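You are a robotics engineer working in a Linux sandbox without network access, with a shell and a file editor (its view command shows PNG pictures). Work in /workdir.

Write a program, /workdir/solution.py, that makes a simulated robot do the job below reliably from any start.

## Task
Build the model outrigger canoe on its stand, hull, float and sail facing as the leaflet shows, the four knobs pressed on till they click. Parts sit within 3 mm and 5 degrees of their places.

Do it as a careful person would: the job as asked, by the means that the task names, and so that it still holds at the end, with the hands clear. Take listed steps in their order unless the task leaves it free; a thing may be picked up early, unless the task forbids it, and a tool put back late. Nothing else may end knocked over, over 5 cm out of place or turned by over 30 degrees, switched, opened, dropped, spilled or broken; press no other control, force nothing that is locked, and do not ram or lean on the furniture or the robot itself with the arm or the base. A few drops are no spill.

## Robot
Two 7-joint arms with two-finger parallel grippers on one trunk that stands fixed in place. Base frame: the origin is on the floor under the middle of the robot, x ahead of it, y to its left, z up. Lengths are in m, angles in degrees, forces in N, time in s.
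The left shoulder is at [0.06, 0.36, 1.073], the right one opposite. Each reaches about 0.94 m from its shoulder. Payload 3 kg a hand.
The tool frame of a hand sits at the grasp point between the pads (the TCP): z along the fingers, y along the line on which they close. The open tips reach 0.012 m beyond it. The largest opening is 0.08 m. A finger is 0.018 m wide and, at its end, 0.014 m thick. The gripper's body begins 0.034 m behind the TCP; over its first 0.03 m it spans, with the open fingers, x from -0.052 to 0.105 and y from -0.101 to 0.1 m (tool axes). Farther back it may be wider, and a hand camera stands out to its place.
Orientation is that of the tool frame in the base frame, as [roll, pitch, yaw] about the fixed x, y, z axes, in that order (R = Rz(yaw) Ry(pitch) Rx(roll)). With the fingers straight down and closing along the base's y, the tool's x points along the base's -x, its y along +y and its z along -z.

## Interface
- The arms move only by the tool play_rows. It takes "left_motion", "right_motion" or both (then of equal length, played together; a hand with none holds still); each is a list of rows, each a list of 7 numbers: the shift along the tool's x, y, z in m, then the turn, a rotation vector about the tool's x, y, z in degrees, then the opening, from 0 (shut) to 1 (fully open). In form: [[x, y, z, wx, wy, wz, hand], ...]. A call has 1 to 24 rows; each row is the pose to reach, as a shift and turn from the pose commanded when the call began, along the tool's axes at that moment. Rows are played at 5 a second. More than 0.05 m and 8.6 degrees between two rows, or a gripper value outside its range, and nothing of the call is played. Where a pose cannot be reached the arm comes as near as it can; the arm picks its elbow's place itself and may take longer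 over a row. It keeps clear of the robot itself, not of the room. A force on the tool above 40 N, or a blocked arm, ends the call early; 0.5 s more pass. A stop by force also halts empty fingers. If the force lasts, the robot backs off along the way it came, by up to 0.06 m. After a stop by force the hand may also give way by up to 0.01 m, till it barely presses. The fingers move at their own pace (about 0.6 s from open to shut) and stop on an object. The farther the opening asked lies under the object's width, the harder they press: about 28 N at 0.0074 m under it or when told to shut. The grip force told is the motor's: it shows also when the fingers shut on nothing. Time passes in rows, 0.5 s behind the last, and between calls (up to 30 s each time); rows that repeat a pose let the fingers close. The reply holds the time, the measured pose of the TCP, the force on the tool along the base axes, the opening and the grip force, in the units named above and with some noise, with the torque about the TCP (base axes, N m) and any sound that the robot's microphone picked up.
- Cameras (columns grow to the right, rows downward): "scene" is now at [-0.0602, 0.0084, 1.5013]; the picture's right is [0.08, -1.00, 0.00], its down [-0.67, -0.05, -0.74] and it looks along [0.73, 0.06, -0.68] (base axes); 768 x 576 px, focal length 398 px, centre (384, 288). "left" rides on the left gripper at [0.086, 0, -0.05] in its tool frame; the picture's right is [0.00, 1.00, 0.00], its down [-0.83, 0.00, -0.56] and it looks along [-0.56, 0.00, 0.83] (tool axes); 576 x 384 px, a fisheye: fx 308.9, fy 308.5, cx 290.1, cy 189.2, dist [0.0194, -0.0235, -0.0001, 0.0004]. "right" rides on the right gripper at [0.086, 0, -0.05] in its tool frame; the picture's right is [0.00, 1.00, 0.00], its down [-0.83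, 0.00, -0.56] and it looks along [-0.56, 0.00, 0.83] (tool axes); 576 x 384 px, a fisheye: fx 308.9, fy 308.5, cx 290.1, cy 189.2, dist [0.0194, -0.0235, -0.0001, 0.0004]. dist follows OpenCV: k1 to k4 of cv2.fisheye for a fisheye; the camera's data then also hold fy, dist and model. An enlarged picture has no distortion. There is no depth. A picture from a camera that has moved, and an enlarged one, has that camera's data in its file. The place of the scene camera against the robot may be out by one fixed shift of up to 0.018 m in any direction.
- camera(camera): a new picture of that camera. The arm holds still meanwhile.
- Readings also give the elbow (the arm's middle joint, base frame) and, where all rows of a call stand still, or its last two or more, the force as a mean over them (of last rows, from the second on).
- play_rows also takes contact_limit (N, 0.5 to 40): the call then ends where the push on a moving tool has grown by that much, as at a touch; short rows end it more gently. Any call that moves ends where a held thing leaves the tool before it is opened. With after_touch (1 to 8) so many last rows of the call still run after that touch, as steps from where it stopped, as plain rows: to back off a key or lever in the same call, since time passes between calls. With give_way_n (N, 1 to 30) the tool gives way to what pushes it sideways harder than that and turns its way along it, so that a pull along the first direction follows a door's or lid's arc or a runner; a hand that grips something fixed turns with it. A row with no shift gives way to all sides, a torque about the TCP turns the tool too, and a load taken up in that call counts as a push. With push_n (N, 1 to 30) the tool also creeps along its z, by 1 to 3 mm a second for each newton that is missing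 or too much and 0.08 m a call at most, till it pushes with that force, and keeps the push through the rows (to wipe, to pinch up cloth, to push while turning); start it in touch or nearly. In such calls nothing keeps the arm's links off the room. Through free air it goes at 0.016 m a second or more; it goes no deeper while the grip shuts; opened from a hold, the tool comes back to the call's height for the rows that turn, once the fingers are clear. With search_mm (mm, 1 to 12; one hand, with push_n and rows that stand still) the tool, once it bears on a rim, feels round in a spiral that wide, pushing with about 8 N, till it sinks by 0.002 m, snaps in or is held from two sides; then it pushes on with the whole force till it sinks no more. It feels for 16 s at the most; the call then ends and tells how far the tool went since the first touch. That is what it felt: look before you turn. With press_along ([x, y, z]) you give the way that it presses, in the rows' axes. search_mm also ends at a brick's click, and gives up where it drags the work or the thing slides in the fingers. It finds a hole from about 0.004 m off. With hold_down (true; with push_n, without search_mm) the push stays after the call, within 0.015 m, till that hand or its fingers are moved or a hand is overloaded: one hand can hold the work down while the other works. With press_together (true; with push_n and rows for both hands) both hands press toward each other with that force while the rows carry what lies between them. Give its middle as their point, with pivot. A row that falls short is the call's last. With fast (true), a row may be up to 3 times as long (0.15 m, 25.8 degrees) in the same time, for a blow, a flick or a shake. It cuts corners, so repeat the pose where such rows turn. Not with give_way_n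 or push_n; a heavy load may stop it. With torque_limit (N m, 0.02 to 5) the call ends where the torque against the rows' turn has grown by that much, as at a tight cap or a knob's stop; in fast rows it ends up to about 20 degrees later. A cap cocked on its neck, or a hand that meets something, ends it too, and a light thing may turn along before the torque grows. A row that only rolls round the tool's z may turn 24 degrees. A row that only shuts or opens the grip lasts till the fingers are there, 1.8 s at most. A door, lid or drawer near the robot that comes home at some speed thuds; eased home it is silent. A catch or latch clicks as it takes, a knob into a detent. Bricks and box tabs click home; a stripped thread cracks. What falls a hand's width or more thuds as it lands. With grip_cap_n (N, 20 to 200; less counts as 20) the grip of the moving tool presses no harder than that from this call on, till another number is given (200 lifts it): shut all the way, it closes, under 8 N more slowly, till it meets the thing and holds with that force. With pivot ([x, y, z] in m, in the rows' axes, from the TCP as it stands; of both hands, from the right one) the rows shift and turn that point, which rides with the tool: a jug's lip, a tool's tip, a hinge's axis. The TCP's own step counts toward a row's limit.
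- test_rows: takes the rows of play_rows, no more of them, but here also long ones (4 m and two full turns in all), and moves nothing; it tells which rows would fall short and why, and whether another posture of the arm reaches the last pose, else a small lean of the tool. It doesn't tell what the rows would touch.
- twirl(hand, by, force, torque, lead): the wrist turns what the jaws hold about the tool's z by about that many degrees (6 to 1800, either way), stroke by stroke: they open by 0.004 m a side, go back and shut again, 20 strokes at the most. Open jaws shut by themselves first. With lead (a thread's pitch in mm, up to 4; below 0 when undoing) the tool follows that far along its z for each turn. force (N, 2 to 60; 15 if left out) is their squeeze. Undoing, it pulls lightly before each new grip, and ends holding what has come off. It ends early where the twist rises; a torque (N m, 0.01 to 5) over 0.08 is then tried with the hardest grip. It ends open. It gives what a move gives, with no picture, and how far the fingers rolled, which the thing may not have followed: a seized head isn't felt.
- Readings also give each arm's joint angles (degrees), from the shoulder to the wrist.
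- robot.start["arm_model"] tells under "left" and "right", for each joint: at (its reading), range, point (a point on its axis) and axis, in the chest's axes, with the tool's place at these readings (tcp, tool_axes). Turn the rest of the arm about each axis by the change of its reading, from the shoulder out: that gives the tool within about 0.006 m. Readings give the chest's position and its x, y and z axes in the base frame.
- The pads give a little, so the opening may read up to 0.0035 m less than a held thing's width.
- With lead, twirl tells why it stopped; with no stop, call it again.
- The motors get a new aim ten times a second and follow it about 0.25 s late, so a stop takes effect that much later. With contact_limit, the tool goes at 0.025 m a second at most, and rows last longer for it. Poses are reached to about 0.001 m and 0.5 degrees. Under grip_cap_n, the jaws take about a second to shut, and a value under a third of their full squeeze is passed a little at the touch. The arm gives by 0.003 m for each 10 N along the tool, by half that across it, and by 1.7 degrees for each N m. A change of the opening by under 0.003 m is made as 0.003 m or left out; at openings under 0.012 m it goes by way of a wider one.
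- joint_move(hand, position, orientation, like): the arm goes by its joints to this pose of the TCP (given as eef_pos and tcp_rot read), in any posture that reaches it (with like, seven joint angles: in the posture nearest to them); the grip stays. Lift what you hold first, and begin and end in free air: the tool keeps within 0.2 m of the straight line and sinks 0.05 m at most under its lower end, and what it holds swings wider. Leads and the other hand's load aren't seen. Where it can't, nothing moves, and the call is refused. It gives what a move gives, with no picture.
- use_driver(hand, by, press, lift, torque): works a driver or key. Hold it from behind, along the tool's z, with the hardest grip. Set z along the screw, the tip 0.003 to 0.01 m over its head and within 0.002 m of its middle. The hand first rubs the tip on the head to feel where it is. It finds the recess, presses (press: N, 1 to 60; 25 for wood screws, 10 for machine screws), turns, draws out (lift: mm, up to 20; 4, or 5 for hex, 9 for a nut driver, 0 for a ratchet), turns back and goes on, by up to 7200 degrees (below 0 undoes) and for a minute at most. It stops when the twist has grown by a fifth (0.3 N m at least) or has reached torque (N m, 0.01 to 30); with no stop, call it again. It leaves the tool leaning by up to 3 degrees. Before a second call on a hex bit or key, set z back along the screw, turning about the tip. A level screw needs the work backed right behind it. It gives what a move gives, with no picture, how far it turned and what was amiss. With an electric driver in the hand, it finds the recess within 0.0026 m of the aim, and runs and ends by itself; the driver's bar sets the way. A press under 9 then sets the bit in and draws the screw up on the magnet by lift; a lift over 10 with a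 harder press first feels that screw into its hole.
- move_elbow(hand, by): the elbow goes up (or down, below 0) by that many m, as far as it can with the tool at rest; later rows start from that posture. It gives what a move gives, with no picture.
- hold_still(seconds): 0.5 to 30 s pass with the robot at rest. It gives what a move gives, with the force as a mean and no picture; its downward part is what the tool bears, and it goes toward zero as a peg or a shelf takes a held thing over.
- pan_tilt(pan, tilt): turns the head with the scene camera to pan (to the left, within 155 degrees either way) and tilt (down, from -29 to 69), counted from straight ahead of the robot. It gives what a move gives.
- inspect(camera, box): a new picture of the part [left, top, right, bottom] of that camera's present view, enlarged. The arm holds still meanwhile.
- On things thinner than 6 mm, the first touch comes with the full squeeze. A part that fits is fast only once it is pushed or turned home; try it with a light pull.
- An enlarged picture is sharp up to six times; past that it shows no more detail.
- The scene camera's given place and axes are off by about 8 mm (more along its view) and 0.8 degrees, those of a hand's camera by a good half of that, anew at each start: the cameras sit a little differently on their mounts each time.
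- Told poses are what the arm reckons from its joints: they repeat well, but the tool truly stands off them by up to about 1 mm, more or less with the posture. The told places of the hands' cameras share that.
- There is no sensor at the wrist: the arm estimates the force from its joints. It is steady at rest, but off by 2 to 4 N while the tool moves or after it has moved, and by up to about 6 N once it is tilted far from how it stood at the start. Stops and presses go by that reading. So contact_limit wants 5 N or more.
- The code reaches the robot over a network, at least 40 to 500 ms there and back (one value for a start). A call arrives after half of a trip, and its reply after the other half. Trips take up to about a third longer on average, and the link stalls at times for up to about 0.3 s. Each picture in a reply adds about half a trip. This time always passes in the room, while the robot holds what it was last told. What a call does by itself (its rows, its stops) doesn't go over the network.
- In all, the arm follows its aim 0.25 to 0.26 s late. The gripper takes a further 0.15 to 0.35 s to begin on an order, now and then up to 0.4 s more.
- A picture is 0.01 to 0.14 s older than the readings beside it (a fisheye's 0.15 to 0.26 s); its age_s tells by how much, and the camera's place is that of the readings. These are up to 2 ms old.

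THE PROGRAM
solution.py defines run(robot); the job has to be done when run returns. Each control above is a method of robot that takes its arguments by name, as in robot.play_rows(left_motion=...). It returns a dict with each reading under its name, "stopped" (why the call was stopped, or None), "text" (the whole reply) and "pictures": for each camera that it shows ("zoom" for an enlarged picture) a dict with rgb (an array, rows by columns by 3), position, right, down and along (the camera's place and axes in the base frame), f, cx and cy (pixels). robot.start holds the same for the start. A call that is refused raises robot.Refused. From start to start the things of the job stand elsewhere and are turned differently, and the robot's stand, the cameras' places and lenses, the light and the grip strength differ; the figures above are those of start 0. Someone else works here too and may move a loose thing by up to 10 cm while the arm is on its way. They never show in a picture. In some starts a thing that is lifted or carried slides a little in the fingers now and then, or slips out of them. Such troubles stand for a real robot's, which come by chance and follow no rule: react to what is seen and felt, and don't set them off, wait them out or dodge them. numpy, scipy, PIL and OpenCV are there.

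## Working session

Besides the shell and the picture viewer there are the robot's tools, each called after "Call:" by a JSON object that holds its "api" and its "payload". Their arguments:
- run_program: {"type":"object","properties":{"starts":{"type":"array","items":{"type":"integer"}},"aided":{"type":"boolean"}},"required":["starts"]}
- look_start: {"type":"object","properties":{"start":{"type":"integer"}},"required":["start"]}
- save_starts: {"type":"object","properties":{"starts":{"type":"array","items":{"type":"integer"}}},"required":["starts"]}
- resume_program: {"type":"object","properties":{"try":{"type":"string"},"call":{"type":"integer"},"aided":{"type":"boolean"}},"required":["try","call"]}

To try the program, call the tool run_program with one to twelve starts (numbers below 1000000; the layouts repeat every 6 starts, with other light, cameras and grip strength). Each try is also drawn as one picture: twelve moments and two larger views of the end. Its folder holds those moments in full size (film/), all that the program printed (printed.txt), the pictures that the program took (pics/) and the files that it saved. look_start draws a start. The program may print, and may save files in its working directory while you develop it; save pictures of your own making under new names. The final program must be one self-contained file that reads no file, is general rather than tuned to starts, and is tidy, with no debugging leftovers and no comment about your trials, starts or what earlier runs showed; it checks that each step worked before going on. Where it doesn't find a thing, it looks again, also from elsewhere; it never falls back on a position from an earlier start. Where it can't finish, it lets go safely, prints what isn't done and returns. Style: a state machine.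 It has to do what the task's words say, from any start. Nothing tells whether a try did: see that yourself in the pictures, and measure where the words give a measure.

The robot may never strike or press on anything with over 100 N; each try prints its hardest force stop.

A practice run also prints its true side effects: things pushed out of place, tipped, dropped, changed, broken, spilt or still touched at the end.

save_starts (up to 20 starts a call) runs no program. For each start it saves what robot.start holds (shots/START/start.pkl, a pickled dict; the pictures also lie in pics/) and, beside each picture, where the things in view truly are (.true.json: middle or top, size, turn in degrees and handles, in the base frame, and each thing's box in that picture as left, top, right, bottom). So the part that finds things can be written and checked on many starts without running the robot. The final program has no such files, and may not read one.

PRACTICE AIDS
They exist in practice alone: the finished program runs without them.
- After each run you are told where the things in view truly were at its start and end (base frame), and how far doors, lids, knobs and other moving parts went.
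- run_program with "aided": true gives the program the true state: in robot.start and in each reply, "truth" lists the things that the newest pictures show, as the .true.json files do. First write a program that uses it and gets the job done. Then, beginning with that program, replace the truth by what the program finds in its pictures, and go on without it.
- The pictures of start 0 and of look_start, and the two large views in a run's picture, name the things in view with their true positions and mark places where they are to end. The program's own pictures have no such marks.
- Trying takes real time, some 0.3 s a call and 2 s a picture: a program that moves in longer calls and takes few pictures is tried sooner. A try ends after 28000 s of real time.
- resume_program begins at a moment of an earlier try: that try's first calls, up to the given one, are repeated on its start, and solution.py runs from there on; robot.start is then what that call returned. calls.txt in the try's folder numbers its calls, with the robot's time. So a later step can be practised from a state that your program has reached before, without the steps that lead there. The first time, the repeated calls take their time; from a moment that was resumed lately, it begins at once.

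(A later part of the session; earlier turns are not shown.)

```bash
cd /workdir; cat src/50_arms.py; cat src/70_sight.py
```

```text
# ---------------------------------------------------------------- the arms

FINGERS_DOWN = np.diag([-1.0, 1.0, -1.0])
FULL_OPENING = 0.08
BALL = 0.068  # radius of the balls that stand for the arm's links
NEAR_FLIP = 10 * DEG  # a wrist that is straighter than this may flip over
# Plans keep the elbow from stretching, the wrist from flipping over, and each hand's y off the other arm's base.
EASY_RANGES = [(-360, 360)] * 3 + [(28, 360), (-109, 109), (-360, 360), (-360, 360)]
LANES = dict(left=(-0.2, np.inf), right=(-np.inf, 0.34))


class Trouble(Exception):
    """Something didn't go as planned; the state machine decides what follows."""


class Bumped(Trouble):
    """An arm was stopped on its way."""


class Refusal(Trouble):
    """The robot refused a call."""


class Blocked(Trouble):
    """There is no free way to a pose."""


class Dropped(Trouble):
    """A load has left the fingers."""


class Lost(Trouble):
    """A thing isn't seen where it is expected."""


def tool_pose(position, yaw=0.0, tilt=0.0):
    """Fingers down. At yaw 0 the camera is on the robot's side and looks ahead; a tilt lifts the camera."""
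    return frame(position, turn('z', yaw) @ FINGERS_DOWN @ turn('y', tilt))


def heading(poses):
    """The turn of a tool about the vertical, in radians."""
    upright = poses[..., :3, :3] @ FINGERS_DOWN
    return np.arctan2(upright[..., 1, 0] - upright[..., 0, 1], upright[..., 0, 0] + upright[..., 1, 1])


class Arm:
    """Kinematics of one arm, for many postures at once."""

    def __init__(self, start, side):
        model, chest = start['arm_model'][side], frame(start['chest position'], np.array(start['chest axes']).T)
        self.home, self.limits = np.radians(model['at']), np.radians(model['range'])
        self.limits, self.lane = np.clip(self.limits, *np.radians(EASY_RANGES).T[..., None]), LANES[side]
        self.points, self.axes = carry(chest, model['point']), unit(np.array(model['axis']) @ chest[:3, :3].T)
        self.tool = chest @ frame(model['tcp'], Rotation.from_matrix(np.array(model['tool_axes']).T).as_matrix())

    def forward(self, joints):
        """Tool poses, and a point on each joint's axis with its direction."""
        poses, points, axes = np.tile(np.eye(4), (len(joints), 1, 1)), [], []
        for point, axis, angles in zip(self.points, self.axes, (joints - self.home).T):
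            points.append(poses[:, :3, :3] @ point + poses[:, :3, 3])
            axes.append(poses[:, :3, :3] @ axis)
            poses[:, :3, :3] = poses[:, :3, :3] @ Rotation.from_rotvec(np.outer(angles, axis)).as_matrix()
            poses[:, :3, 3] = points[-1] - poses[:, :3, :3] @ point
        return poses @ self.tool, np.stack(points, 1), np.stack(axes, 1)

    def bearing(self, poses):
        reach = poses[..., :2, 3] - self.points[0, :2]
        return np.arctan2(reach[..., 1], reach[..., 0])

    def twist(self, poses):
        """The turn of the tool against the arm's plane, within the range of the last joint."""
        offset = heading(self.tool) - self.bearing(self.tool)
        middle = offset + np.sign(self.axes[6, 2]) * (self.limits[6].mean() - self.home[6])
        return middle + (heading(poses) - self.bearing(poses) - middle + np.pi) % (2 * np.pi) - np.pi

    def solve(self, poses):
        """Joint angles with the elbow up, and whether they reach the poses, off their limits and off the other arm."""
        joints = np.tile([0, 0.3, 0, 1.7, 0, self.home[5], 0.0], (len(poses), 1))
        joints[:, 0] = self.bearing(poses) * np.sign(self.axes[0, 2])
        joints[:, 6] = self.home[6] + np.sign(self.axes[6, 2]) * (self.twist(poses) - self.twist(self.tool))
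        for _ in range(25):
            reached, points, axes = self.forward(joints)
            error = np.c_[poses[:, :3, 3] - reached[:, :3, 3],
                          0.3 * rotvec(poses[:, :3, :3] @ reached[:, :3, :3].transpose(0, 2, 1))]
            slopes = np.concatenate([np.cross(axes, reached[:, None, :3, 3] - points), 0.3 * axes], 2)
            slopes[:, 2] = 0
            step = slopes @ np.linalg.solve(slopes.transpose(0, 2, 1) @ slopes + 1e-4 * np.eye(6), error[..., None])
            step = step[..., 0] / np.maximum(1, np.abs(step).max(1) / 0.4)
            joints = np.clip(joints + step, self.limits[:, 0] + 4 * DEG, self.limits[:, 1] - 4 * DEG)
        in_lane = (self.lane[0] < poses[:, 1, 3]) & (poses[:, 1, 3] < self.lane[1])
        return joints, in_lane & (np.linalg.norm(error, axis=1) < 0.3 * MM)

    def balls(self, joints):
        """Centres of balls that stand for the elbow, the forearm and the wrist."""
        tools, points, axes = self.forward(joints)
        elbow, wrist = points[:, 3], points[:, 5]
        balls = [elbow + share * (wrist - elbow) for share in (0, 0.2, 0.4, 0.6, 0.8)]
        balls += [wrist + side * 0.06 * axes[:, 5] for side in (-1, 0, 1)]
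        return np.stack(balls + [tools[:, :3, 3] - back * tools[:, :3, 2] for back in (0.16, 0.23)], 1)

    def line(self, start, end, stride=0.03):
        """Poses on the straight way to the end, turning the way round that the wrist allows."""
        yaws = [self.twist(pose) + self.bearing(pose) for pose in (start, end)]
        leans = [frame(pose[:3, 3], turn('z', -yaw / DEG) @ pose[:3, :3]) for pose, yaw in zip((start, end), yaws)]
        distance, angle = apart(*leans)
        count = int(max(distance / stride, (angle + abs(yaws[1] - yaws[0]) / DEG) / 7.5)) + 1
        poses = []
        for share in np.arange(1, count + 1) / count:
            lean = between(*leans, share)
            poses.append(frame(lean[:3, 3], turn('z', np.interp(share, (0, 1), yaws) / DEG) @ lean[:3, :3]))
        return poses


class Hand:
    """One arm with its gripper and camera."""

    def __init__(self, robot, side, readings):
        self.robot, self.side, self.readings = robot, side, readings
        self.arm, self.mount, self.trust = Arm(robot.start, side), CAMERA_MOUNT, 0.4
        self.lens, self.balance = robot.start['pictures'][side], 0j
        self.opening, self.load = min(self.width, FULL_OPENING), None

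    @property
    def pose(self):
        rotation = Rotation.from_euler('xyz', self.readings[self.side + '_tcp_rot'], degrees=True)
        return frame(self.readings[self.side + '_eef_pos'], rotation.as_matrix())

    @property
    def width(self):
        return self.readings[self.side + '_grip_width']

    @property
    def joints(self):
        return np.radians(self.readings[self.side + '_joint angles'])

    @property
    def force(self):
        return np.array(self.readings[self.side + '_ft_force'])

    def call(self, name, **arguments):
        try:
            reply = getattr(self.robot, name)(**arguments)
        except self.robot.Refused as refusal:
            raise Refusal(f'{name} was refused: {refusal}')
        self.readings.update(reply)
        if self.load:
            self.load.thing.pose = self.pose @ self.load.in_tool
            if self.load.is_gone(self.width):
                raise Dropped(f'the {self.load.thing.kind} left the {self.side} hand')
        return reply

    def play(self, poses, **options):
        """One call of rows through the poses; it returns the reply."""
        back = inverse(self.pose)
        rows = [[*map(float, difference(back @ pose, np.eye(4)) * [1, 1, 1, 1 / DEG, 1 / DEG, 1 / DEG]),
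                 float(self.opening / FULL_OPENING)] for pose in poses]
        return self.call('play_rows', **{self.side + '_motion': rows}, **options)

    def move(self, *waypoints, stride=0.03, roomy=False):
        """Go through the waypoints in free air; where the arm is stopped, it goes back a little.

        The way is cut into short calls, so that the elbow can be put right between them where there is room.
        """
        poses = [self.pose]
        for waypoint in waypoints:
            if not np.allclose(waypoint, poses[-1]):
                poses += self.arm.line(poses[-1], waypoint, stride)
        while len(poses) > 1:
            swung = [pose[:3, 2] @ poses[0][:3, 2] < np.cos(13 * DEG) or apart(pose, poses[0])[1] > 42
                     for pose in poses[:int(min(0.25 / stride, 20))]]
            last = min((swung + [True]).index(True), len(poses) - 1)
            lead_in = self.arm.line(self.pose, poses[1], stride + 2 * MM)[:-1][:2]
            stopped = self.play(lead_in + poses[1:last + 1])['stopped']
            if stopped or apart(self.pose, poses[last])[0] > 0.012:
                reached = np.argmin([np.abs(pose - self.pose).sum() for pose in poses[:last + 1]])
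                self.play(self.arm.line(self.pose, poses[max(reached - 3, 0)], stride)[:6])
                raise Bumped(f'the {self.side} arm was stopped: {stopped or "it fell short"}')
            if roomy and abs(self.joints[2]) > 15 * DEG:
                self.straighten()
            poses = poses[last:]

    def swing(self, pose, like):
        """Go to the pose by the joints, in about this posture."""
        orientation = Rotation.from_matrix(pose[:3, :3]).as_euler('xyz', degrees=True)
        with suppress(Refusal):
            self.call('joint_move', hand=self.side, position=pose[:3, 3].tolist(), orientation=orientation.tolist(),
                      like=np.degrees(like).tolist())

    def straighten(self):
        """Long moves let the elbow stray sideways. This puts it back on top, by steps, for the tool dips in each."""
        pose, steps = self.pose, int(abs(self.joints[2]) / (19 * DEG)) + 1
        joints, reached = self.arm.solve(pose[None])
        for like in np.linspace(self.joints, joints[0], steps + 1)[1:] if reached[0] else []:
            self.swing(pose, like)

    def sink(self, drop):
        """Go straight down by small rows; it returns by how much the tool falls short."""
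        target = raised(self.pose, -drop)
        if self.play(self.arm.line(self.pose, target, 2 * MM))['stopped']:
            raise Bumped(f'the {self.side} hand met something hard')
        return self.pose[2, 3] - target[2, 3]

    def touch_down(self, drop):
        """Go straight down, but no farther than to a touch."""
        self.play(self.arm.line(self.pose, raised(self.pose, -drop), 2 * MM), contact_limit=8)

    def hop(self, shift):
        """Shift by a little hop, for the arm is most exact at the end of a move straight down."""
        target = shifted(self.pose, shift)
        self.play([raised(target, rise * MM) for rise in (4, 6, 6, 4, 2, 0)])

    def press(self, limit):
        """Press down by steps till a click is heard or the force has reached the limit, then ease off.

        The arm bows outward under load, so each step also steers the fingertips back over the spot.
        """
        spot, rest, pushed, clicked = self.pose[:2, 3], self.force[2], np.zeros(3), False
        while not clicked and self.force[2] - min(rest, 0) < limit and pushed[2] > -0.035:
            step = np.r_[0.8 * (spot - self.pose[:2, 3]), -2 * MM]
            reply = self.play([shifted(self.pose, step)])
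            pushed += step
            clicked = any(sound in reply['text'] for sound in ('snap', 'click'))
            if reply['stopped']:
                return clicked
        self.play([shifted(self.pose, -pushed * share) for share in (0.2, 0.4, 0.6, 0.8, 1)])
        return clicked

    def grip(self, opening):
        self.opening = float(np.clip(opening, 0, FULL_OPENING))
        self.play([self.pose] * 2)

    def look(self, points, margin=0.08, detail=3):
        """An enlarged picture of the hand's camera that takes in the points, with at most so many pixels a mm."""
        self.call('hold_still', seconds=0.5)
        local = carry(inverse(self.pose @ self.mount), points)
        slopes = np.clip(local[:, :2] / np.maximum(local[:, 2:], 0.01), (-1.0, -1.3), (1.0, 0.75))
        middle = np.clip((slopes.min(0) + slopes.max(0)) / 2, -0.6, 0.6)
        half = max(np.abs(slopes - middle).max() + margin, 0.16)
        ends = middle + [[-half, 0], [half, 0]]
        radius = np.linalg.norm(ends, axis=1, keepdims=True) + 1e-9
        centre = self.lens['cx'], self.lens['cy']
        (left, v0), (right, v1) = centre + self.lens['f'] * ends * np.arctan(radius) / radius
        rows, columns = self.lens['rgb'].shape[:2]
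        row = np.clip((v0 + v1) / 2, 10, rows - 10)
        box = [max(left, 0), row - 10, min(right, columns), row + 10]
        picture = self.call('inspect', camera=self.side, box=[int(round(edge)) for edge in box])['pictures']['zoom']
        shrink = min(1, detail / MM * max(np.median(local[:, 2]), 0.08) / picture['f'])
        size = np.rint(np.array(picture['rgb'].shape[1::-1]) * shrink).astype(int)
        picture = dict({key: picture[key] * size[0] / picture['rgb'].shape[1] for key in ('f', 'cx', 'cy')},
                       rgb=cv2.resize(picture['rgb'], tuple(size), interpolation=cv2.INTER_AREA))
        return View(picture, self.pose @ self.mount, [(gripper_cover(self.width), self.pose)], self.balance)

    def calibrate(self):
        """Find how the camera sits on its mount, from the edges of the fingers at two openings."""
        sightings, spread = [], spread_of(4, 0.35, lever=-CAMERA_MOUNT[:3, 3])
        for opening in (FULL_OPENING, 0.02):
            self.grip(opening)
            shape = finger_edges(self.width)
            view = self.look(carry(self.pose, shape.lines[:, :3]), margin=0.15, detail=20)
            view.pose, view.covers = CAMERA_MOUNT, []
            sightings.append((view, shape))
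        fits = [refine(sightings, locate(*sighting, np.eye(4), spread, []).pose, np.eye(4), spread, [])
                for sighting in sightings]
        fit = max(fits, key=lambda fit: fit.quality)
        if fit.quality > self.trust:
            self.mount, self.trust = inverse(fit.pose) @ CAMERA_MOUNT, fit.quality


# ------------------------------------------------------------ finding things

# How far a rough look may be off, in mm and degrees.
ROUGH = dict(stand=(5, 2), hull=(5, 2), float=(6, 2), leaflet=(12, 3), sail=(4, 4))
FACES = [frame(rotation=turn(axis, degrees))
         for axis, degrees in (('x', 0), ('x', 90), ('x', -90), ('x', 180), ('y', 90), ('y', -90))]


def sight(view, thing, spread, scene):
    return locate(view, thing.shape, thing.pose, spread, scene)


def convincing(fit):
    return fit.quality > 0.5 and fit.colour > 0.15 and fit.quality + fit.colour / 2 > 0.9


def rank(fit):
    return fit.merit + 0.5 * fit.colour + 0.1 * np.log(fit.points + 1)


def on_table(kind, mm=None, degrees=None, sag=0.05):
    """How far a thing that stands on the table may be off after a rough look."""
    mm, degrees = ROUGH.get(kind, (4, 5)) if mm is None else (mm, degrees)
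    lean, sag = (1.5, 1) if kind == 'sail' else (0.03, sag)
    return spread_of([mm, mm, sag], [lean, lean, degrees])


def anyhow(thing, mm):
    """How far a thing that lies anyhow may be off: it rolls most easily about its long axis."""
    shape, axes = thing.shape, thing.pose[:3, :3]
    variance = shape.cloud.var(0)
    degrees = np.minimum(mm * MM / np.sqrt(variance.sum() - variance) / DEG, 12)
    return spread_of(mm, degrees, axes, -axes @ shape.cloud.mean(0))


def leeway(thing, closely=False):
    if thing.astray:
        return anyhow(thing, 0.7 if closely else 1.5)
    return on_table(thing.kind, 1, 1, sag=0.7) if closely else on_table(thing.kind)


class Poll:
    """What the colours in some views say on the pose of one more thing of a kind, upright or tumbled."""

    def __init__(self, room, views, kind, tumbled):
        self.room, self.views, self.kind, self.tumbled = room, views, kind, tumbled
        self.shape, self.random = SHAPES[kind], np.random.default_rng(0)
        self.body, self.taken = self.shape.paint[0][1], cKDTree(np.r_[cloud_of(room.things), [(9, 9, 9)]])
        self.votes = [[self._votes(view, colour) for colour, _ in self.shape.paint] for view in views]

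    def _votes(self, view, colour):
        """Known things have no say; where a thing may lie on them, only those of a like colour have none."""
        known = view.silhouette(self.room.scene(), ALIKE[colour] if self.tumbled else COLOURS)
        fringe = 3 + 2 * int(1.5 * MM * view.scale(view.onto_height(view.centre, self.room.height)[0]))
        blind = cv2.dilate(known | view.silhouette(view.covers), np.ones((fringe, fringe)))
        return colour_votes(view, colour, blind > 0)

    def on_top(self, points, margin=0.0):
        """Which points lie over the table top, in front of the leaflet or beside it."""
        room, (x, y) = self.room, points.T[:2]
        over = (x > room.front - margin) & (x < 1.1 + margin) & (y > room.right - margin) & (y < room.left + margin)
        for leaflet in room.all('leaflet'):
            local = carry(inverse(leaflet.pose), points)
            over &= (local[:, 1] < margin - 0.1) | (np.abs(local[:, 0]) > 0.22)
        return over

    def possible(self, poses):
        """Which poses lie on the table and clear of known things. The leaflet and the stand face the robot."""
        room, middles = self.room, carry_each(poses, self.shape.middle[None])[:, 0]
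        facing = (poses[:, 0, 1] > 0.6) | (self.kind not in ('leaflet', 'stand'))
        if self.kind == 'leaflet':
            return facing & self.on_top(middles, 0.02)
        x, _, z = carry_each(poses, self.shape.extremes[::1 + len(self.shape.extremes) // 24]).T
        clear = self.taken.query(middles, distance_upper_bound=0.02)[0] > (4 if self.tumbled else 12) * MM
        return (facing & clear & self.on_top(middles) & (x.max(0) < 1.12)
                & (x.min(0) > room.front - 0.04 - 0.06 * self.tumbled) & (z.min(0) > room.height - 3 * MM))

    def scores(self, poses):
        """The mean vote on each pose."""
        votes = [vote[view.at(view.project(carry_each(poses, points)))]
                 for view, votes in zip(self.views, self.votes) for (_, points), vote in zip(self.shape.paint, votes)]
        return np.concatenate(votes, 1).mean(1)

    def shaken(self, poses, size):
        """The poses moved at random, so that their points move by about this size."""
        variance, free = self.body.var(0), self.tumbled
        shifts, turns = self.random.normal(size=(2, len(poses), 3))
        turns *= np.minimum(size / np.sqrt(variance.sum() - variance), 0.35)
        turns = np.einsum('nij,nj->ni', poses[:, :3, :3], turns) * (free, free, 1)
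        shaken = poses.copy()
        shaken[:, :3, :3] = Rotation.from_rotvec(turns).as_matrix() @ poses[:, :3, :3]
        shaken[:, :3, 3] += size * shifts * (1, 1, free) + (poses - shaken)[:, :3, :3] @ self.body.mean(0)
        return shaken

    def trials(self, face, count):
        """Poses on this face that put some point of the shape on a pixel of its colour."""
        random, height, batches = self.random, self.room.height, [np.zeros((0, 4, 4))]
        for view, votes in zip(self.views, self.votes):
            seeds = np.argwhere(votes[0] > 0)[:, ::-1]
            seeds = seeds[self.on_top(view.onto_height(seeds, height), 0.6 if self.kind == 'leaflet' else 0.03)]
            if len(seeds) < 12:
                continue
            poses = np.tile(face, (count, 1, 1))
            yaws = random.uniform(0, 2 * np.pi, count)
            poses[:, :3] = Rotation.from_rotvec(np.outer(yaws, UP)).as_matrix() @ face[:3]
            poses = self.shaken(poses, 6 * MM * self.tumbled)
            rise = 0.065 * self.tumbled * random.random(count) ** 3
            poses[:, 2, 3] += height + rise - lowest(poses, self.shape.extremes)
            points = np.einsum('nij,nj->ni', poses[:, :3, :3], random.choice(self.body, count)) + poses[:, :3, 3]
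            poses[:, :2, 3] += (view.onto_height(random.choice(seeds, count), points[:, 2:]) - points)[:, :2]
            batches.append(poses)
        return np.concatenate(batches)

    def spot(self, face, count):
        """The best few (score, pose) on about this face, by ever finer random trials."""
        poses, radius = self.trials(face, 11000 // len(self.views)), self.shape.radius
        sizes = np.geomspace(0.12 * radius, 0.5 * MM, 8) if self.tumbled else np.array([0.12, 0.06, 0.03]) * radius
        for size in [*sizes, 0]:
            poses = poses[self.possible(poses)]
            scores, best = self.scores(poses), []
            marks, left = carry_each(poses, self.body[:8]).reshape(-1, 24), scores.copy()
            while len(best) < (count if not size else 8 if self.tumbled else 24) and left.max(initial=0) > 0:
                best.append(left.argmax())
                left[np.abs(marks - marks[best[-1]]).mean(1) < 0.08 * radius] = 0
            if not size or not best:
                return list(zip(scores[best], poses[best]))
            poses = np.r_[poses[best], self.shaken(np.repeat(poses[best], 2400 // len(best), 0), size)]

    def spots(self, count=3):
        """Rough poses on all the faces on which the thing may rest, the best first."""
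        faces = [face for face in FACES if np.ptp(self.shape.corners @ face[2, :3]) < 0.1]
        spots = [spot for face in (faces if self.tumbled else FACES[:1]) for spot in self.spot(face, count)]
        return [pose for _, pose in sorted(spots, key=lambda spot: -spot[0])]


def search(room, view, kind):
    """The best match in the view for one more upright thing of this kind, or None."""
    poses = room.sail_stands() if kind == 'sail' else Poll(room, [view], kind, tumbled=False).spots()
    if kind == 'hull':
        poses += [pose @ flat(0, 0, 0, 180) for pose in poses]
    spread = on_table(kind) if kind == 'sail' else on_table(kind, 3 + 30 * SHAPES[kind].radius, 5)
    fits = [sight(view, Thing(kind, pose), spread, room.scene()) for pose in poses]
    fits = [fit for fit in fits if convincing(fit) or (kind == 'leaflet' and fit.colour > 0.4)]
    return max(fits, key=rank, default=None)


def take_stock(room, views, kinds):
    """Add to the room those missing things of these kinds that the views show upright."""
    for kind in kinds:
        while kind in room.missing():
            fits = [fit for fit in (search(room, view, kind) for view in views) if fit]
            if not fits:
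                break
            room.things.append(Thing(kind, max(fits, key=rank).pose))


def confirm(room, views):
    """Follow the stand if it has been moved, and forget the things that the views show to be gone."""
    stand = room.the('stand')
    for mm, degrees in ((5, 2), (15, 5), (45, 12)):
        fit = max((sight(view, stand, on_table('stand', mm, degrees), room.scene(stand)) for view in views), key=rank)
        if convincing(fit):
            if apart(fit.pose, stand.pose)[0] > 4 * MM:
                room.shift(stand, fit.pose)
            break
    for thing in room.others(*room.built(), *room.all('leaflet')):
        scene, points = room.scene(thing), carry(thing.pose, thing.shape.paint[0][1])
        clear = [view for view in views
                 if np.mean(view.inside(view.project(points)) & ~view.hidden(points, scene)) > 0.6]
        if clear and not any(convincing(sight(view, thing, leeway(thing), scene)) for view in clear):
            room.things.remove(thing)


def leads(room, views, kind):
    """A few points at which the views suggest a missing part."""
    fits = sorted(filter(None, (search(room, view, kind) for view in views)), key=rank, reverse=True)
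    poses = [fit.pose for fit in fits] + Poll(room, views, kind, tumbled=True).spots()
    points = []
    for point in (carry(pose, SHAPES[kind].middle) for pose in poses):
        if all(np.linalg.norm((point - other)[:2]) > 0.03 + SHAPES[kind].radius / 2 for other in points):
            points.append(point)
    return points[:2]


def recognise(room, views, kind, guesses):
    """The part of this kind that close views from several sides show, however it lies; or None."""
    shape, scene, fits = SHAPES[kind], room.scene(), []
    for tumbled in (False, True)[kind == 'sail':]:
        for pose in Poll(room, views, kind, tumbled).spots(2) + list(guesses) * tumbled:
            for _ in range(2):
                spread = anyhow(Thing(kind, pose), 2) if tumbled else on_table(kind)
                fit = refine([(view, shape) for view in views], pose, pose, spread, scene)
                pose = fit.pose
            fit.colour = np.mean([colour_match(view, shape, pose, scene) for view in views])
            if not room.overlaps(Thing(kind, pose)):
                fits.append((fit.merit + 0.03 * (not tumbled), fit))
    merit, fit = max(fits, key=lambda pair: pair[0], default=(0, None))
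    if merit < 0.62:
        return None
    if kind == 'boom' and fit.pose[2, 2] < 0:
        fit.pose = fit.pose @ frame(2 * shape.middle, turn('x', 180))
    thing = Thing(kind, fit.pose, astray=True)
    room.settle(thing)
    return thing


def measure_table(room, views):
    """The edges of the table top. The wall stands at its right edge."""
    points = []
    for view in views:
        top = (view.colours['table'] & (view.silhouette(view.covers) == 0)).astype(np.uint8)
        count, labels = cv2.connectedComponents(cv2.morphologyEx(top, cv2.MORPH_OPEN, np.ones((9, 9))))
        patches = [np.argwhere(labels == label)[::5, ::-1] for label in range(1, count)]
        patches = [view.onto_height(patch, room.height) for patch in patches if len(patch) > 1000]
        points += [patch for patch in patches if 0.55 < np.median(patch[:, 0]) < 1.0]
    if not points:
        raise Lost('the table is not in sight')
    points = np.concatenate(points)
    points = points[points[:, 0] < 1.0]
    strips = [[points[np.rint(points[:, axis] / 0.02) == number, 1 - axis] for number in numbers]
              for axis, numbers in ((1, range(-20, 28)), (0, range(29, 45)))]
    along, across = (np.array([(strip.min(), strip.max()) for strip in group if len(strip)]) for group in strips)
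    room.front, (room.right, room.left) = np.percentile(along[:, 0], 60), np.median(across, 0)
```

```bash
cd /workdir; cat src/60_room.py | head -290
```

```text
# -------------------------------------------- the leaflet, the room and plans

@dataclass(eq=False)
class Step:
    """A part's place on its base, and how far it slides into that place."""
    name: str
    kind: str
    base: str
    place: tuple
    depth: float

    @property
    def joint(self):
        """The point of the part that has to meet its place first."""
        return np.array([-26 * MM * (self.kind == 'cover'), 0, 0])

    def goal(self, bases, twist=0.0):
        x, y, z, yaw = self.place
        pose = bases[self.base] @ flat(x * MM, y * MM, z * MM, yaw)
        if self.kind == 'boom':
            near, far = (carry(bases[kind], np.array([x, 0, z]) * MM) for kind in ('float', 'hull'))
            along = unit(far - near)
            across = unit(np.cross(pose[:3, 2], along))
            pose = frame((near + far) / 2, np.c_[along, across, np.cross(along, across)])
        return pose @ flat(0, 0, 0, twist)


ENDS = (('bow', 1), ('stern', -1))
STEPS = [Step('hull', 'hull', 'stand', (0, HULL_Y, CRADLE, 0), 6 * MM),
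         Step('float', 'float', 'stand', (0, FLOAT_Y, CRADLE, 0), 6 * MM),
         *(Step(f'{end} cover', 'cover', 'hull', (side * (PEG_X + 26), 0, DECK, 90 - 90 * side), 11 * MM)
           for end, side in ENDS),
         *(Step(f'{end} seat', 'seat', 'hull', (side * SEAT_X, 0, DECK - 10.5, 0), 10.5 * MM) for end, side in ENDS),
         *(Step(f'{end} boom', 'boom', 'hull', (side * PIN_X, -48, DECK, 90), 18 * MM) for end, side in ENDS),
         *(Step(f'{end} knob of the {base}', 'knob', base, (side * PIN_X, 0, DECK + 10, 0), 8 * MM)
           for base in ('hull', 'float') for end, side in ENDS),
         Step('sail', 'sail', 'hull', (STEP_X, 0, DECK - 25, 0), 25 * MM)]
KIT = dict(stand=1, hull=1, leaflet=1, holder=1, sail=1, float=1, cover=2, seat=2, boom=2, knob=4)
TWISTS = dict(seat=(0, 180), boom=(0, 180), knob=range(0, 360, 30))

# Where the tool point goes in a part's frame (mm), the tool's yaw there, the width it grips and how poor that is.
GRIPS = dict(
    stand=[((0, FLOAT_Y, 31), yaw, 33, 0) for yaw in (0, 180)],
    hull=[((x, 0, 38), yaw, 48, abs(x) / 10) for x in (0, -15, 15) for yaw in (0, 180)],
    float=[((x, 0, 21.5), yaw, 24, abs(x) / 30) for x in (0, -15, 15, 28, -78, -88) for yaw in (0, 180)],
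    cover=[((40, 0, 34), 0, 8, 0), ((40, 0, 34), 180, 8, 4), ((-39, 0, 13.5), 0, 41, 3), ((-39, 0, 13.5), 180, 41, 3)],
    seat=[((0, 0, 24), yaw, 48, 0) for yaw in (0, 180)] + [((0, 0, 20), yaw, 22, 2) for yaw in (90, 270)],
    boom=[((x, 0, 13.5), yaw, 14, abs(x) / 25) for x in (-70, *range(-60, 61, 12), 70) for yaw in (0, 180)],
    knob=[((0, 0, 13.5), yaw, 16, 0) for yaw in range(0, 360, 30)],
    sail=[((0, 0, 212), yaw, 12, 0) for yaw in range(0, 360, 30)])
TILTS = (0, 8, -8, 16, -16, 24, -24, 32, 40)

# Where a part that lies anyhow can be pinched (mm), the fingers' line of closing, the width and how poor that is.
X, Y, Z = np.eye(3)
PINCHES = dict(
    hull=[((x, 0, 39), Y, 48, abs(x) / 15) for x in (0, -15, 15, -30, 30)]
    + [((x, 0, 57), X, 20, 2) for x in (-PEG_X, PEG_X)],
    float=[((x, 0, 19), Y, 24, abs(x) / 40) for x in (0, -25, 25, -78, 78)]
    + [((x, 0, 19), turn('x', roll) @ Y, 23, 2) for x in (-78, 78) for roll in range(20, 180, 20)]
    + [((x, 0, z), X, width, cost) for x in (-PIN_X, PIN_X)
       for z, width, cost in ((42, 12, 0), (47, 12, 1), (58, 6, 3))],
    cover=[((40, 0, 32), Y, 8, 0), ((-39, 0, 6), Y, 41, 0), ((40, 0, 32), turn('y', 15) @ X, 13.5, 1),
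           ((-42, 0, 6), Z, 11.4, 1), ((-4, -11, 6), Z, 11.4, 1), ((-4, 11, 6), Z, 11.4, 1), ((22, 0, 6), Y, 22, 3)],
    seat=[((0, 0, 14.5), Y, 48, 0), ((0, 0, 4), Y, 30.5, 1), ((0, 0, 9), Z, 18.3, 0)]
    + [((0, y, 14.5), X, 22, 0) for y in (0, -15, 15)],
    boom=[((x, 0, 5), line, width, abs(x) / 40) for x in range(-60, 61, 20) for line, width in ((Y, 14), (Z, 9.7))],
    knob=[((0, 0, 6), turn('z', yaw) @ X, 16, 0) for yaw in range(0, 180, 15)] + [((0, 0, 7.5), Z, 15, 1)],
    sail=[((0, 0, 40), turn('z', yaw) @ X, 12, 0) for yaw in range(0, 180, 20)])
LEANS = np.array([frame(rotation=Rotation.from_rotvec((x, y, 0), degrees=True).as_matrix())
                  for x, y in itertools.product(range(-180, 181, 10), repeat=2) if np.hypot(x, y) <= 180])


def spare_to_grip(kind):
    return (20 if kind == 'sail' else 12) * MM


def spare_to_release(kind):
    return (20 if kind == 'sail' else 7) * MM


def grip_in_part(point, yaw, tilt):
    """A tilted tool keeps the fingertips' lowest corner as high as an upright one does."""
    pose = tool_pose(np.array(point) * MM, yaw, tilt)
    rise = 12 * (np.cos(tilt * DEG) - 1) + 9 * abs(np.sin(tilt * DEG))
    return shifted(pose, np.r_[-6 * pose[:2, 2], rise] * MM)


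def grips_on(thing):
    """The grips on a thing, by number: (tool pose in the thing's frame, width, how poor it is)."""
    if not thing.astray:
        return {number: (grip_in_part(point, yaw, tilt), width * MM, cost + abs(tilt) / 10)
                for number, ((point, yaw, width, cost), tilt) in enumerate(itertools.product(GRIPS[thing.kind], TILTS))}
    grips, up, floor = {}, thing.pose[2, :3], thing.corners[:, 2].min() + 0.5 * MM
    ways = itertools.product(PINCHES[thing.kind], (-1, 1), range(0, 360, 8), (0, 3 * MM, 6 * MM))
    for number, ((point, line, width, cost), side, tilt, rise) in enumerate(ways):
        across = unit(np.cross(line, (1, 2, 3)))
        along = across * np.cos(tilt * DEG) + np.cross(line, across) * np.sin(tilt * DEG)
        if abs(line @ up) > 0.5 or along @ up > -0.6:
            continue
        grip = frame((point - 4 * along) * MM, np.c_[np.cross(side * line, along), side * line, along])
        rise += max(0, floor - gripper_bottom((thing.pose @ grip)[None], width * MM + spare_to_grip(thing.kind))[0])
        if rise < 10 * MM and -rise * along @ up < 7 * MM:
            grip = shifted(grip, rise * up)
            cost += 4 * abs(line @ up) + (1 + along @ up) + rise / (6 * MM)
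            if thing.kind != 'sail':
                cost += ways_down(thing, inverse(grip), width * MM)[0][0]
            grips[number] = grip, width * MM, cost
    return grips


def ways_down(thing, in_tool, width):
    """(cost, pose) to let a load go in, so that it tips upright onto the origin: the less it has to fall, the better.

    The sail can't stand by itself, so it is laid flat. A seat tips well over its long side only. A cover rolls onto
    its side unless it tips off its wide end, with no finger under it.
    """
    poses, corners = LEANS[LEANS[:, 2, :3] @ in_tool[2, :3] < -0.17].copy(), thing.shape.extremes
    tools, ups = poses @ inverse(in_tool), poses[:, 2, :3]
    gripper = gripper_bottom(tools, width + spare_to_release(thing.kind)) - 0.3 * MM
    pivots = corners[(ups @ corners.T).argmin(1)]
    turned = np.einsum('nij,nj->ni', poses[:, :3, :3], pivots)
    fall = np.maximum(0, turned[:, 2] - gripper)
    poses[:, :3, 3] = np.c_[pivots[:, :2], fall] - turned
    costs = np.abs(np.arccos(ups[:, 2].clip(-1, 1)) / DEG - 90 * (thing.kind == 'sail')) / 10 + fall / (5 * MM)
    if thing.kind in ('cover', 'seat', 'sail'):
        costs += 20 * np.abs(ups[:, 0 if thing.kind == 'sail' else 1])
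    if thing.kind == 'cover':
        costs += 20 * (np.maximum(0, -ups[:, 0]) + np.maximum(0, np.abs(tools[:, 2, 1]) - 0.35))
    return [(costs[index], poses[index]) for index in np.argsort(costs)[:8]]


def gripper_bottom(poses, opening):
    """Per tool pose: the height of the gripper's lowest point, less the room to leave there."""
    boxes = gripper_boxes(opening)
    return ((corners_of(boxes) @ poses[:, 2, :3].T).min(1) - boxes[:, 6:]).min(0) + poses[:, 2, 3]


def corners_of(boxes):
    return np.stack([boxes[:, index] for index in itertools.product((0, 3), (1, 4), (2, 5))], 1)


def gripper_boxes(opening):
    """Rows of (low corner, high corner, room to leave) in the tool frame."""
    gap = opening / MM / 2
    boxes = [(-25, -102, -46, 25, 102, -34, 3), (-32, -102, -100, 32, 102, -45, 3), (-53, -19, -90, -25, 19, -43, 3),
             (68, -17, -80, 106, 17, -39, 3), (25, -17, -100, 70, 17, -52, 3), (-48, -48, -160, 48, 48, -100, 5)]
    finger = (9, 0, 14.5, -6, 12, 0.7), (10.5, 8, 22, -15, -6, 1), (12, 3, 27, -34, -15, 2)
    for side, (x, near, far, low, high, room) in itertools.product((-1, 1), finger):
        y = sorted((side * (gap + near), side * (gap + far)))
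        boxes.append((-x, y[0], low, x, y[1], high, room))
    return np.array(boxes) * MM


@dataclass(eq=False)
class Thing:
    """A thing is built in once it has a step; it is astray when it doesn't stand upright on the table."""
    kind: str
    pose: np.ndarray
    step: Step = None
    astray: bool = False

    @property
    def shape(self):
        return SHAPES[self.kind]

    @property
    def middle(self):
        return carry(self.pose, self.shape.middle)

    @property
    def corners(self):
        return carry(self.pose, self.shape.corners)

    @property
    def cloud(self):
        return carry(self.pose, self.shape.cloud)


def cloud_of(things):
    return np.concatenate([np.zeros((0, 3))] + [thing.cloud for thing in things])


def canoe(stand, steps):
    """The stand at this pose with what these steps build on it."""
    bases = dict(stand=stand)
    for step in STEPS[:2]:
        bases[step.kind] = step.goal(bases)
    return [Thing('stand', stand)] + [Thing(step.kind, step.goal(bases), step) for step in steps]


@dataclass
class Load:
    thing: Thing
    in_tool: np.ndarray
    width: float
    pinched: bool

    def is_gone(self, width):
        return width < 2 * MM or width < 0.6 * self.width

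    @property
    def droop(self):
        """How far it may tip down on the way, where its weight hangs to one side of the fingers."""
        lever = abs(carry(self.in_tool, self.thing.shape.middle)[0])
        return 0.0 if self.thing.kind == 'sail' else min(lever, 0.035)


@dataclass
class Plan:
    """Which hand takes a thing how, and which of the offered goals it serves."""
    hand: Hand
    grip: np.ndarray
    width: float
    goal: int
    cost: float
    tool: np.ndarray

    def is_like(self, hand, tool, width):
        """Whether that is about the same grip, so that the hand can go straight from the one to the other."""
        distance, angle = apart(tool, self.tool)
        return hand is self.hand and width == self.width and distance < 14 * MM and angle < 17


class Clearance:
    """The room that the table, the wall and some points leave for one hand at one opening, with or without a load."""

    def __init__(self, room, hand, opening, points, load=None):
        self.room, self.arm, self.boxes, self.points, self.load = room, hand.arm, gripper_boxes(opening), points, load

    def gaps(self, poses, boxes, points):
        """Per pose and box: its distance from the nearest obstacle, less the room to leave."""
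        corners, gaps = corners_of(boxes), []
        for pose in poses:
            placed = carry(pose, corners)
            low, high = placed.min((0, 1)) - 0.02, placed.max((0, 1)) + 0.02
            local = carry(inverse(pose), points[np.all((points > low) & (points < high), 1)])[:, None]
            outside = np.maximum(np.maximum(boxes[:, :3] - local, local - boxes[:, 3:6]), 0)
            to_points = np.sqrt(np.einsum('pbi,pbi->pb', outside, outside).min(0, initial=0.02 ** 2))
            to_room = np.minimum(placed[..., 2].min(1) - self.room.height, low[1] - self.room.right)
            gaps.append(np.minimum(to_points, to_room) - boxes[:, 6])
        return np.array(gaps)

    def arm_fits(self, poses):
        joints, reached = self.arm.solve(np.array(poses))
        balls = self.arm.balls(joints)
        _, right, bottom = balls.min((0, 1)) - BALL
        if not reached.all() or bottom < self.room.height or right < self.room.right + 0.015:
            return False
        tall = cKDTree(np.r_[self.points[self.points[:, 2] > bottom], [(9, 9, 9)]])
        return tall.query(balls, distance_upper_bound=0.1)[0].min() > BALL

    def approach(self, pose, height):
        """What it costs to come straight down on this pose; None where the arm can't."""
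        poses = [raised(pose, rise) for rise in np.linspace(0, height, 4)]
        gaps = self.gaps(poses, self.boxes, self.points)
        if gaps.min() < 0 or not self.arm_fits(poses):
            return None
        return 2 * max(0, 1 - gaps[:, :6].min() / (8 * MM))

    def is_free(self, way, margin):
        poses = way[:1] + [pose for a, b in zip(way, way[1:]) for pose in self.arm.line(a, b, 0.02)]
        if self.gaps(poses, self.boxes, self.points).min() < margin:
            return False
        if self.load and margin > 0:
            box = np.r_[self.load.thing.shape.low, self.load.thing.shape.high, 0][None]
            points = np.r_[self.points, cloud_of(self.room.built()) + UP * self.load.droop]
            if self.gaps(np.array(poses) @ self.load.in_tool, box, points).min() < margin:
                return False
        return self.arm_fits(poses[1:])

    def exits(self, end):
        """Pairs of poses by which the hand gets into the open: straight up, then perhaps back or upright."""
        for rise in (0, 0.02, 0.04, 0.065, 0.095, 0.14, 0.2, 0.27):
            top = raised(end, rise)
            if rise and not self.is_free([raised(end, 0.01), top], -2 * MM):
                return
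            onward = [top] + [shifted(top, (-pull, 0, pull / 2)) for pull in (0.08, 0.2) if top[0, 3] - pull > 0.4]
            if top[2, 2] > -0.95:
                onward.append(tool_pose(top[:3, 3] + UP * 0.08, heading(top) / DEG))
            yield from ([top, pose] for pose in onward if self.is_free([top, pose], 0.008))

    def access(self, pose, height):
        """Like approach, but the hand also has to get from there to above the loose parts."""
        cost, exits = self.approach(pose, height), self.exits(raised(pose, height))
        return cost if cost is not None and any(way[1][2, 3] > self.room.height + 0.12 for way in exits) else None


class Room:
    """The table with the things on it, and the room that they leave for the arms."""
```

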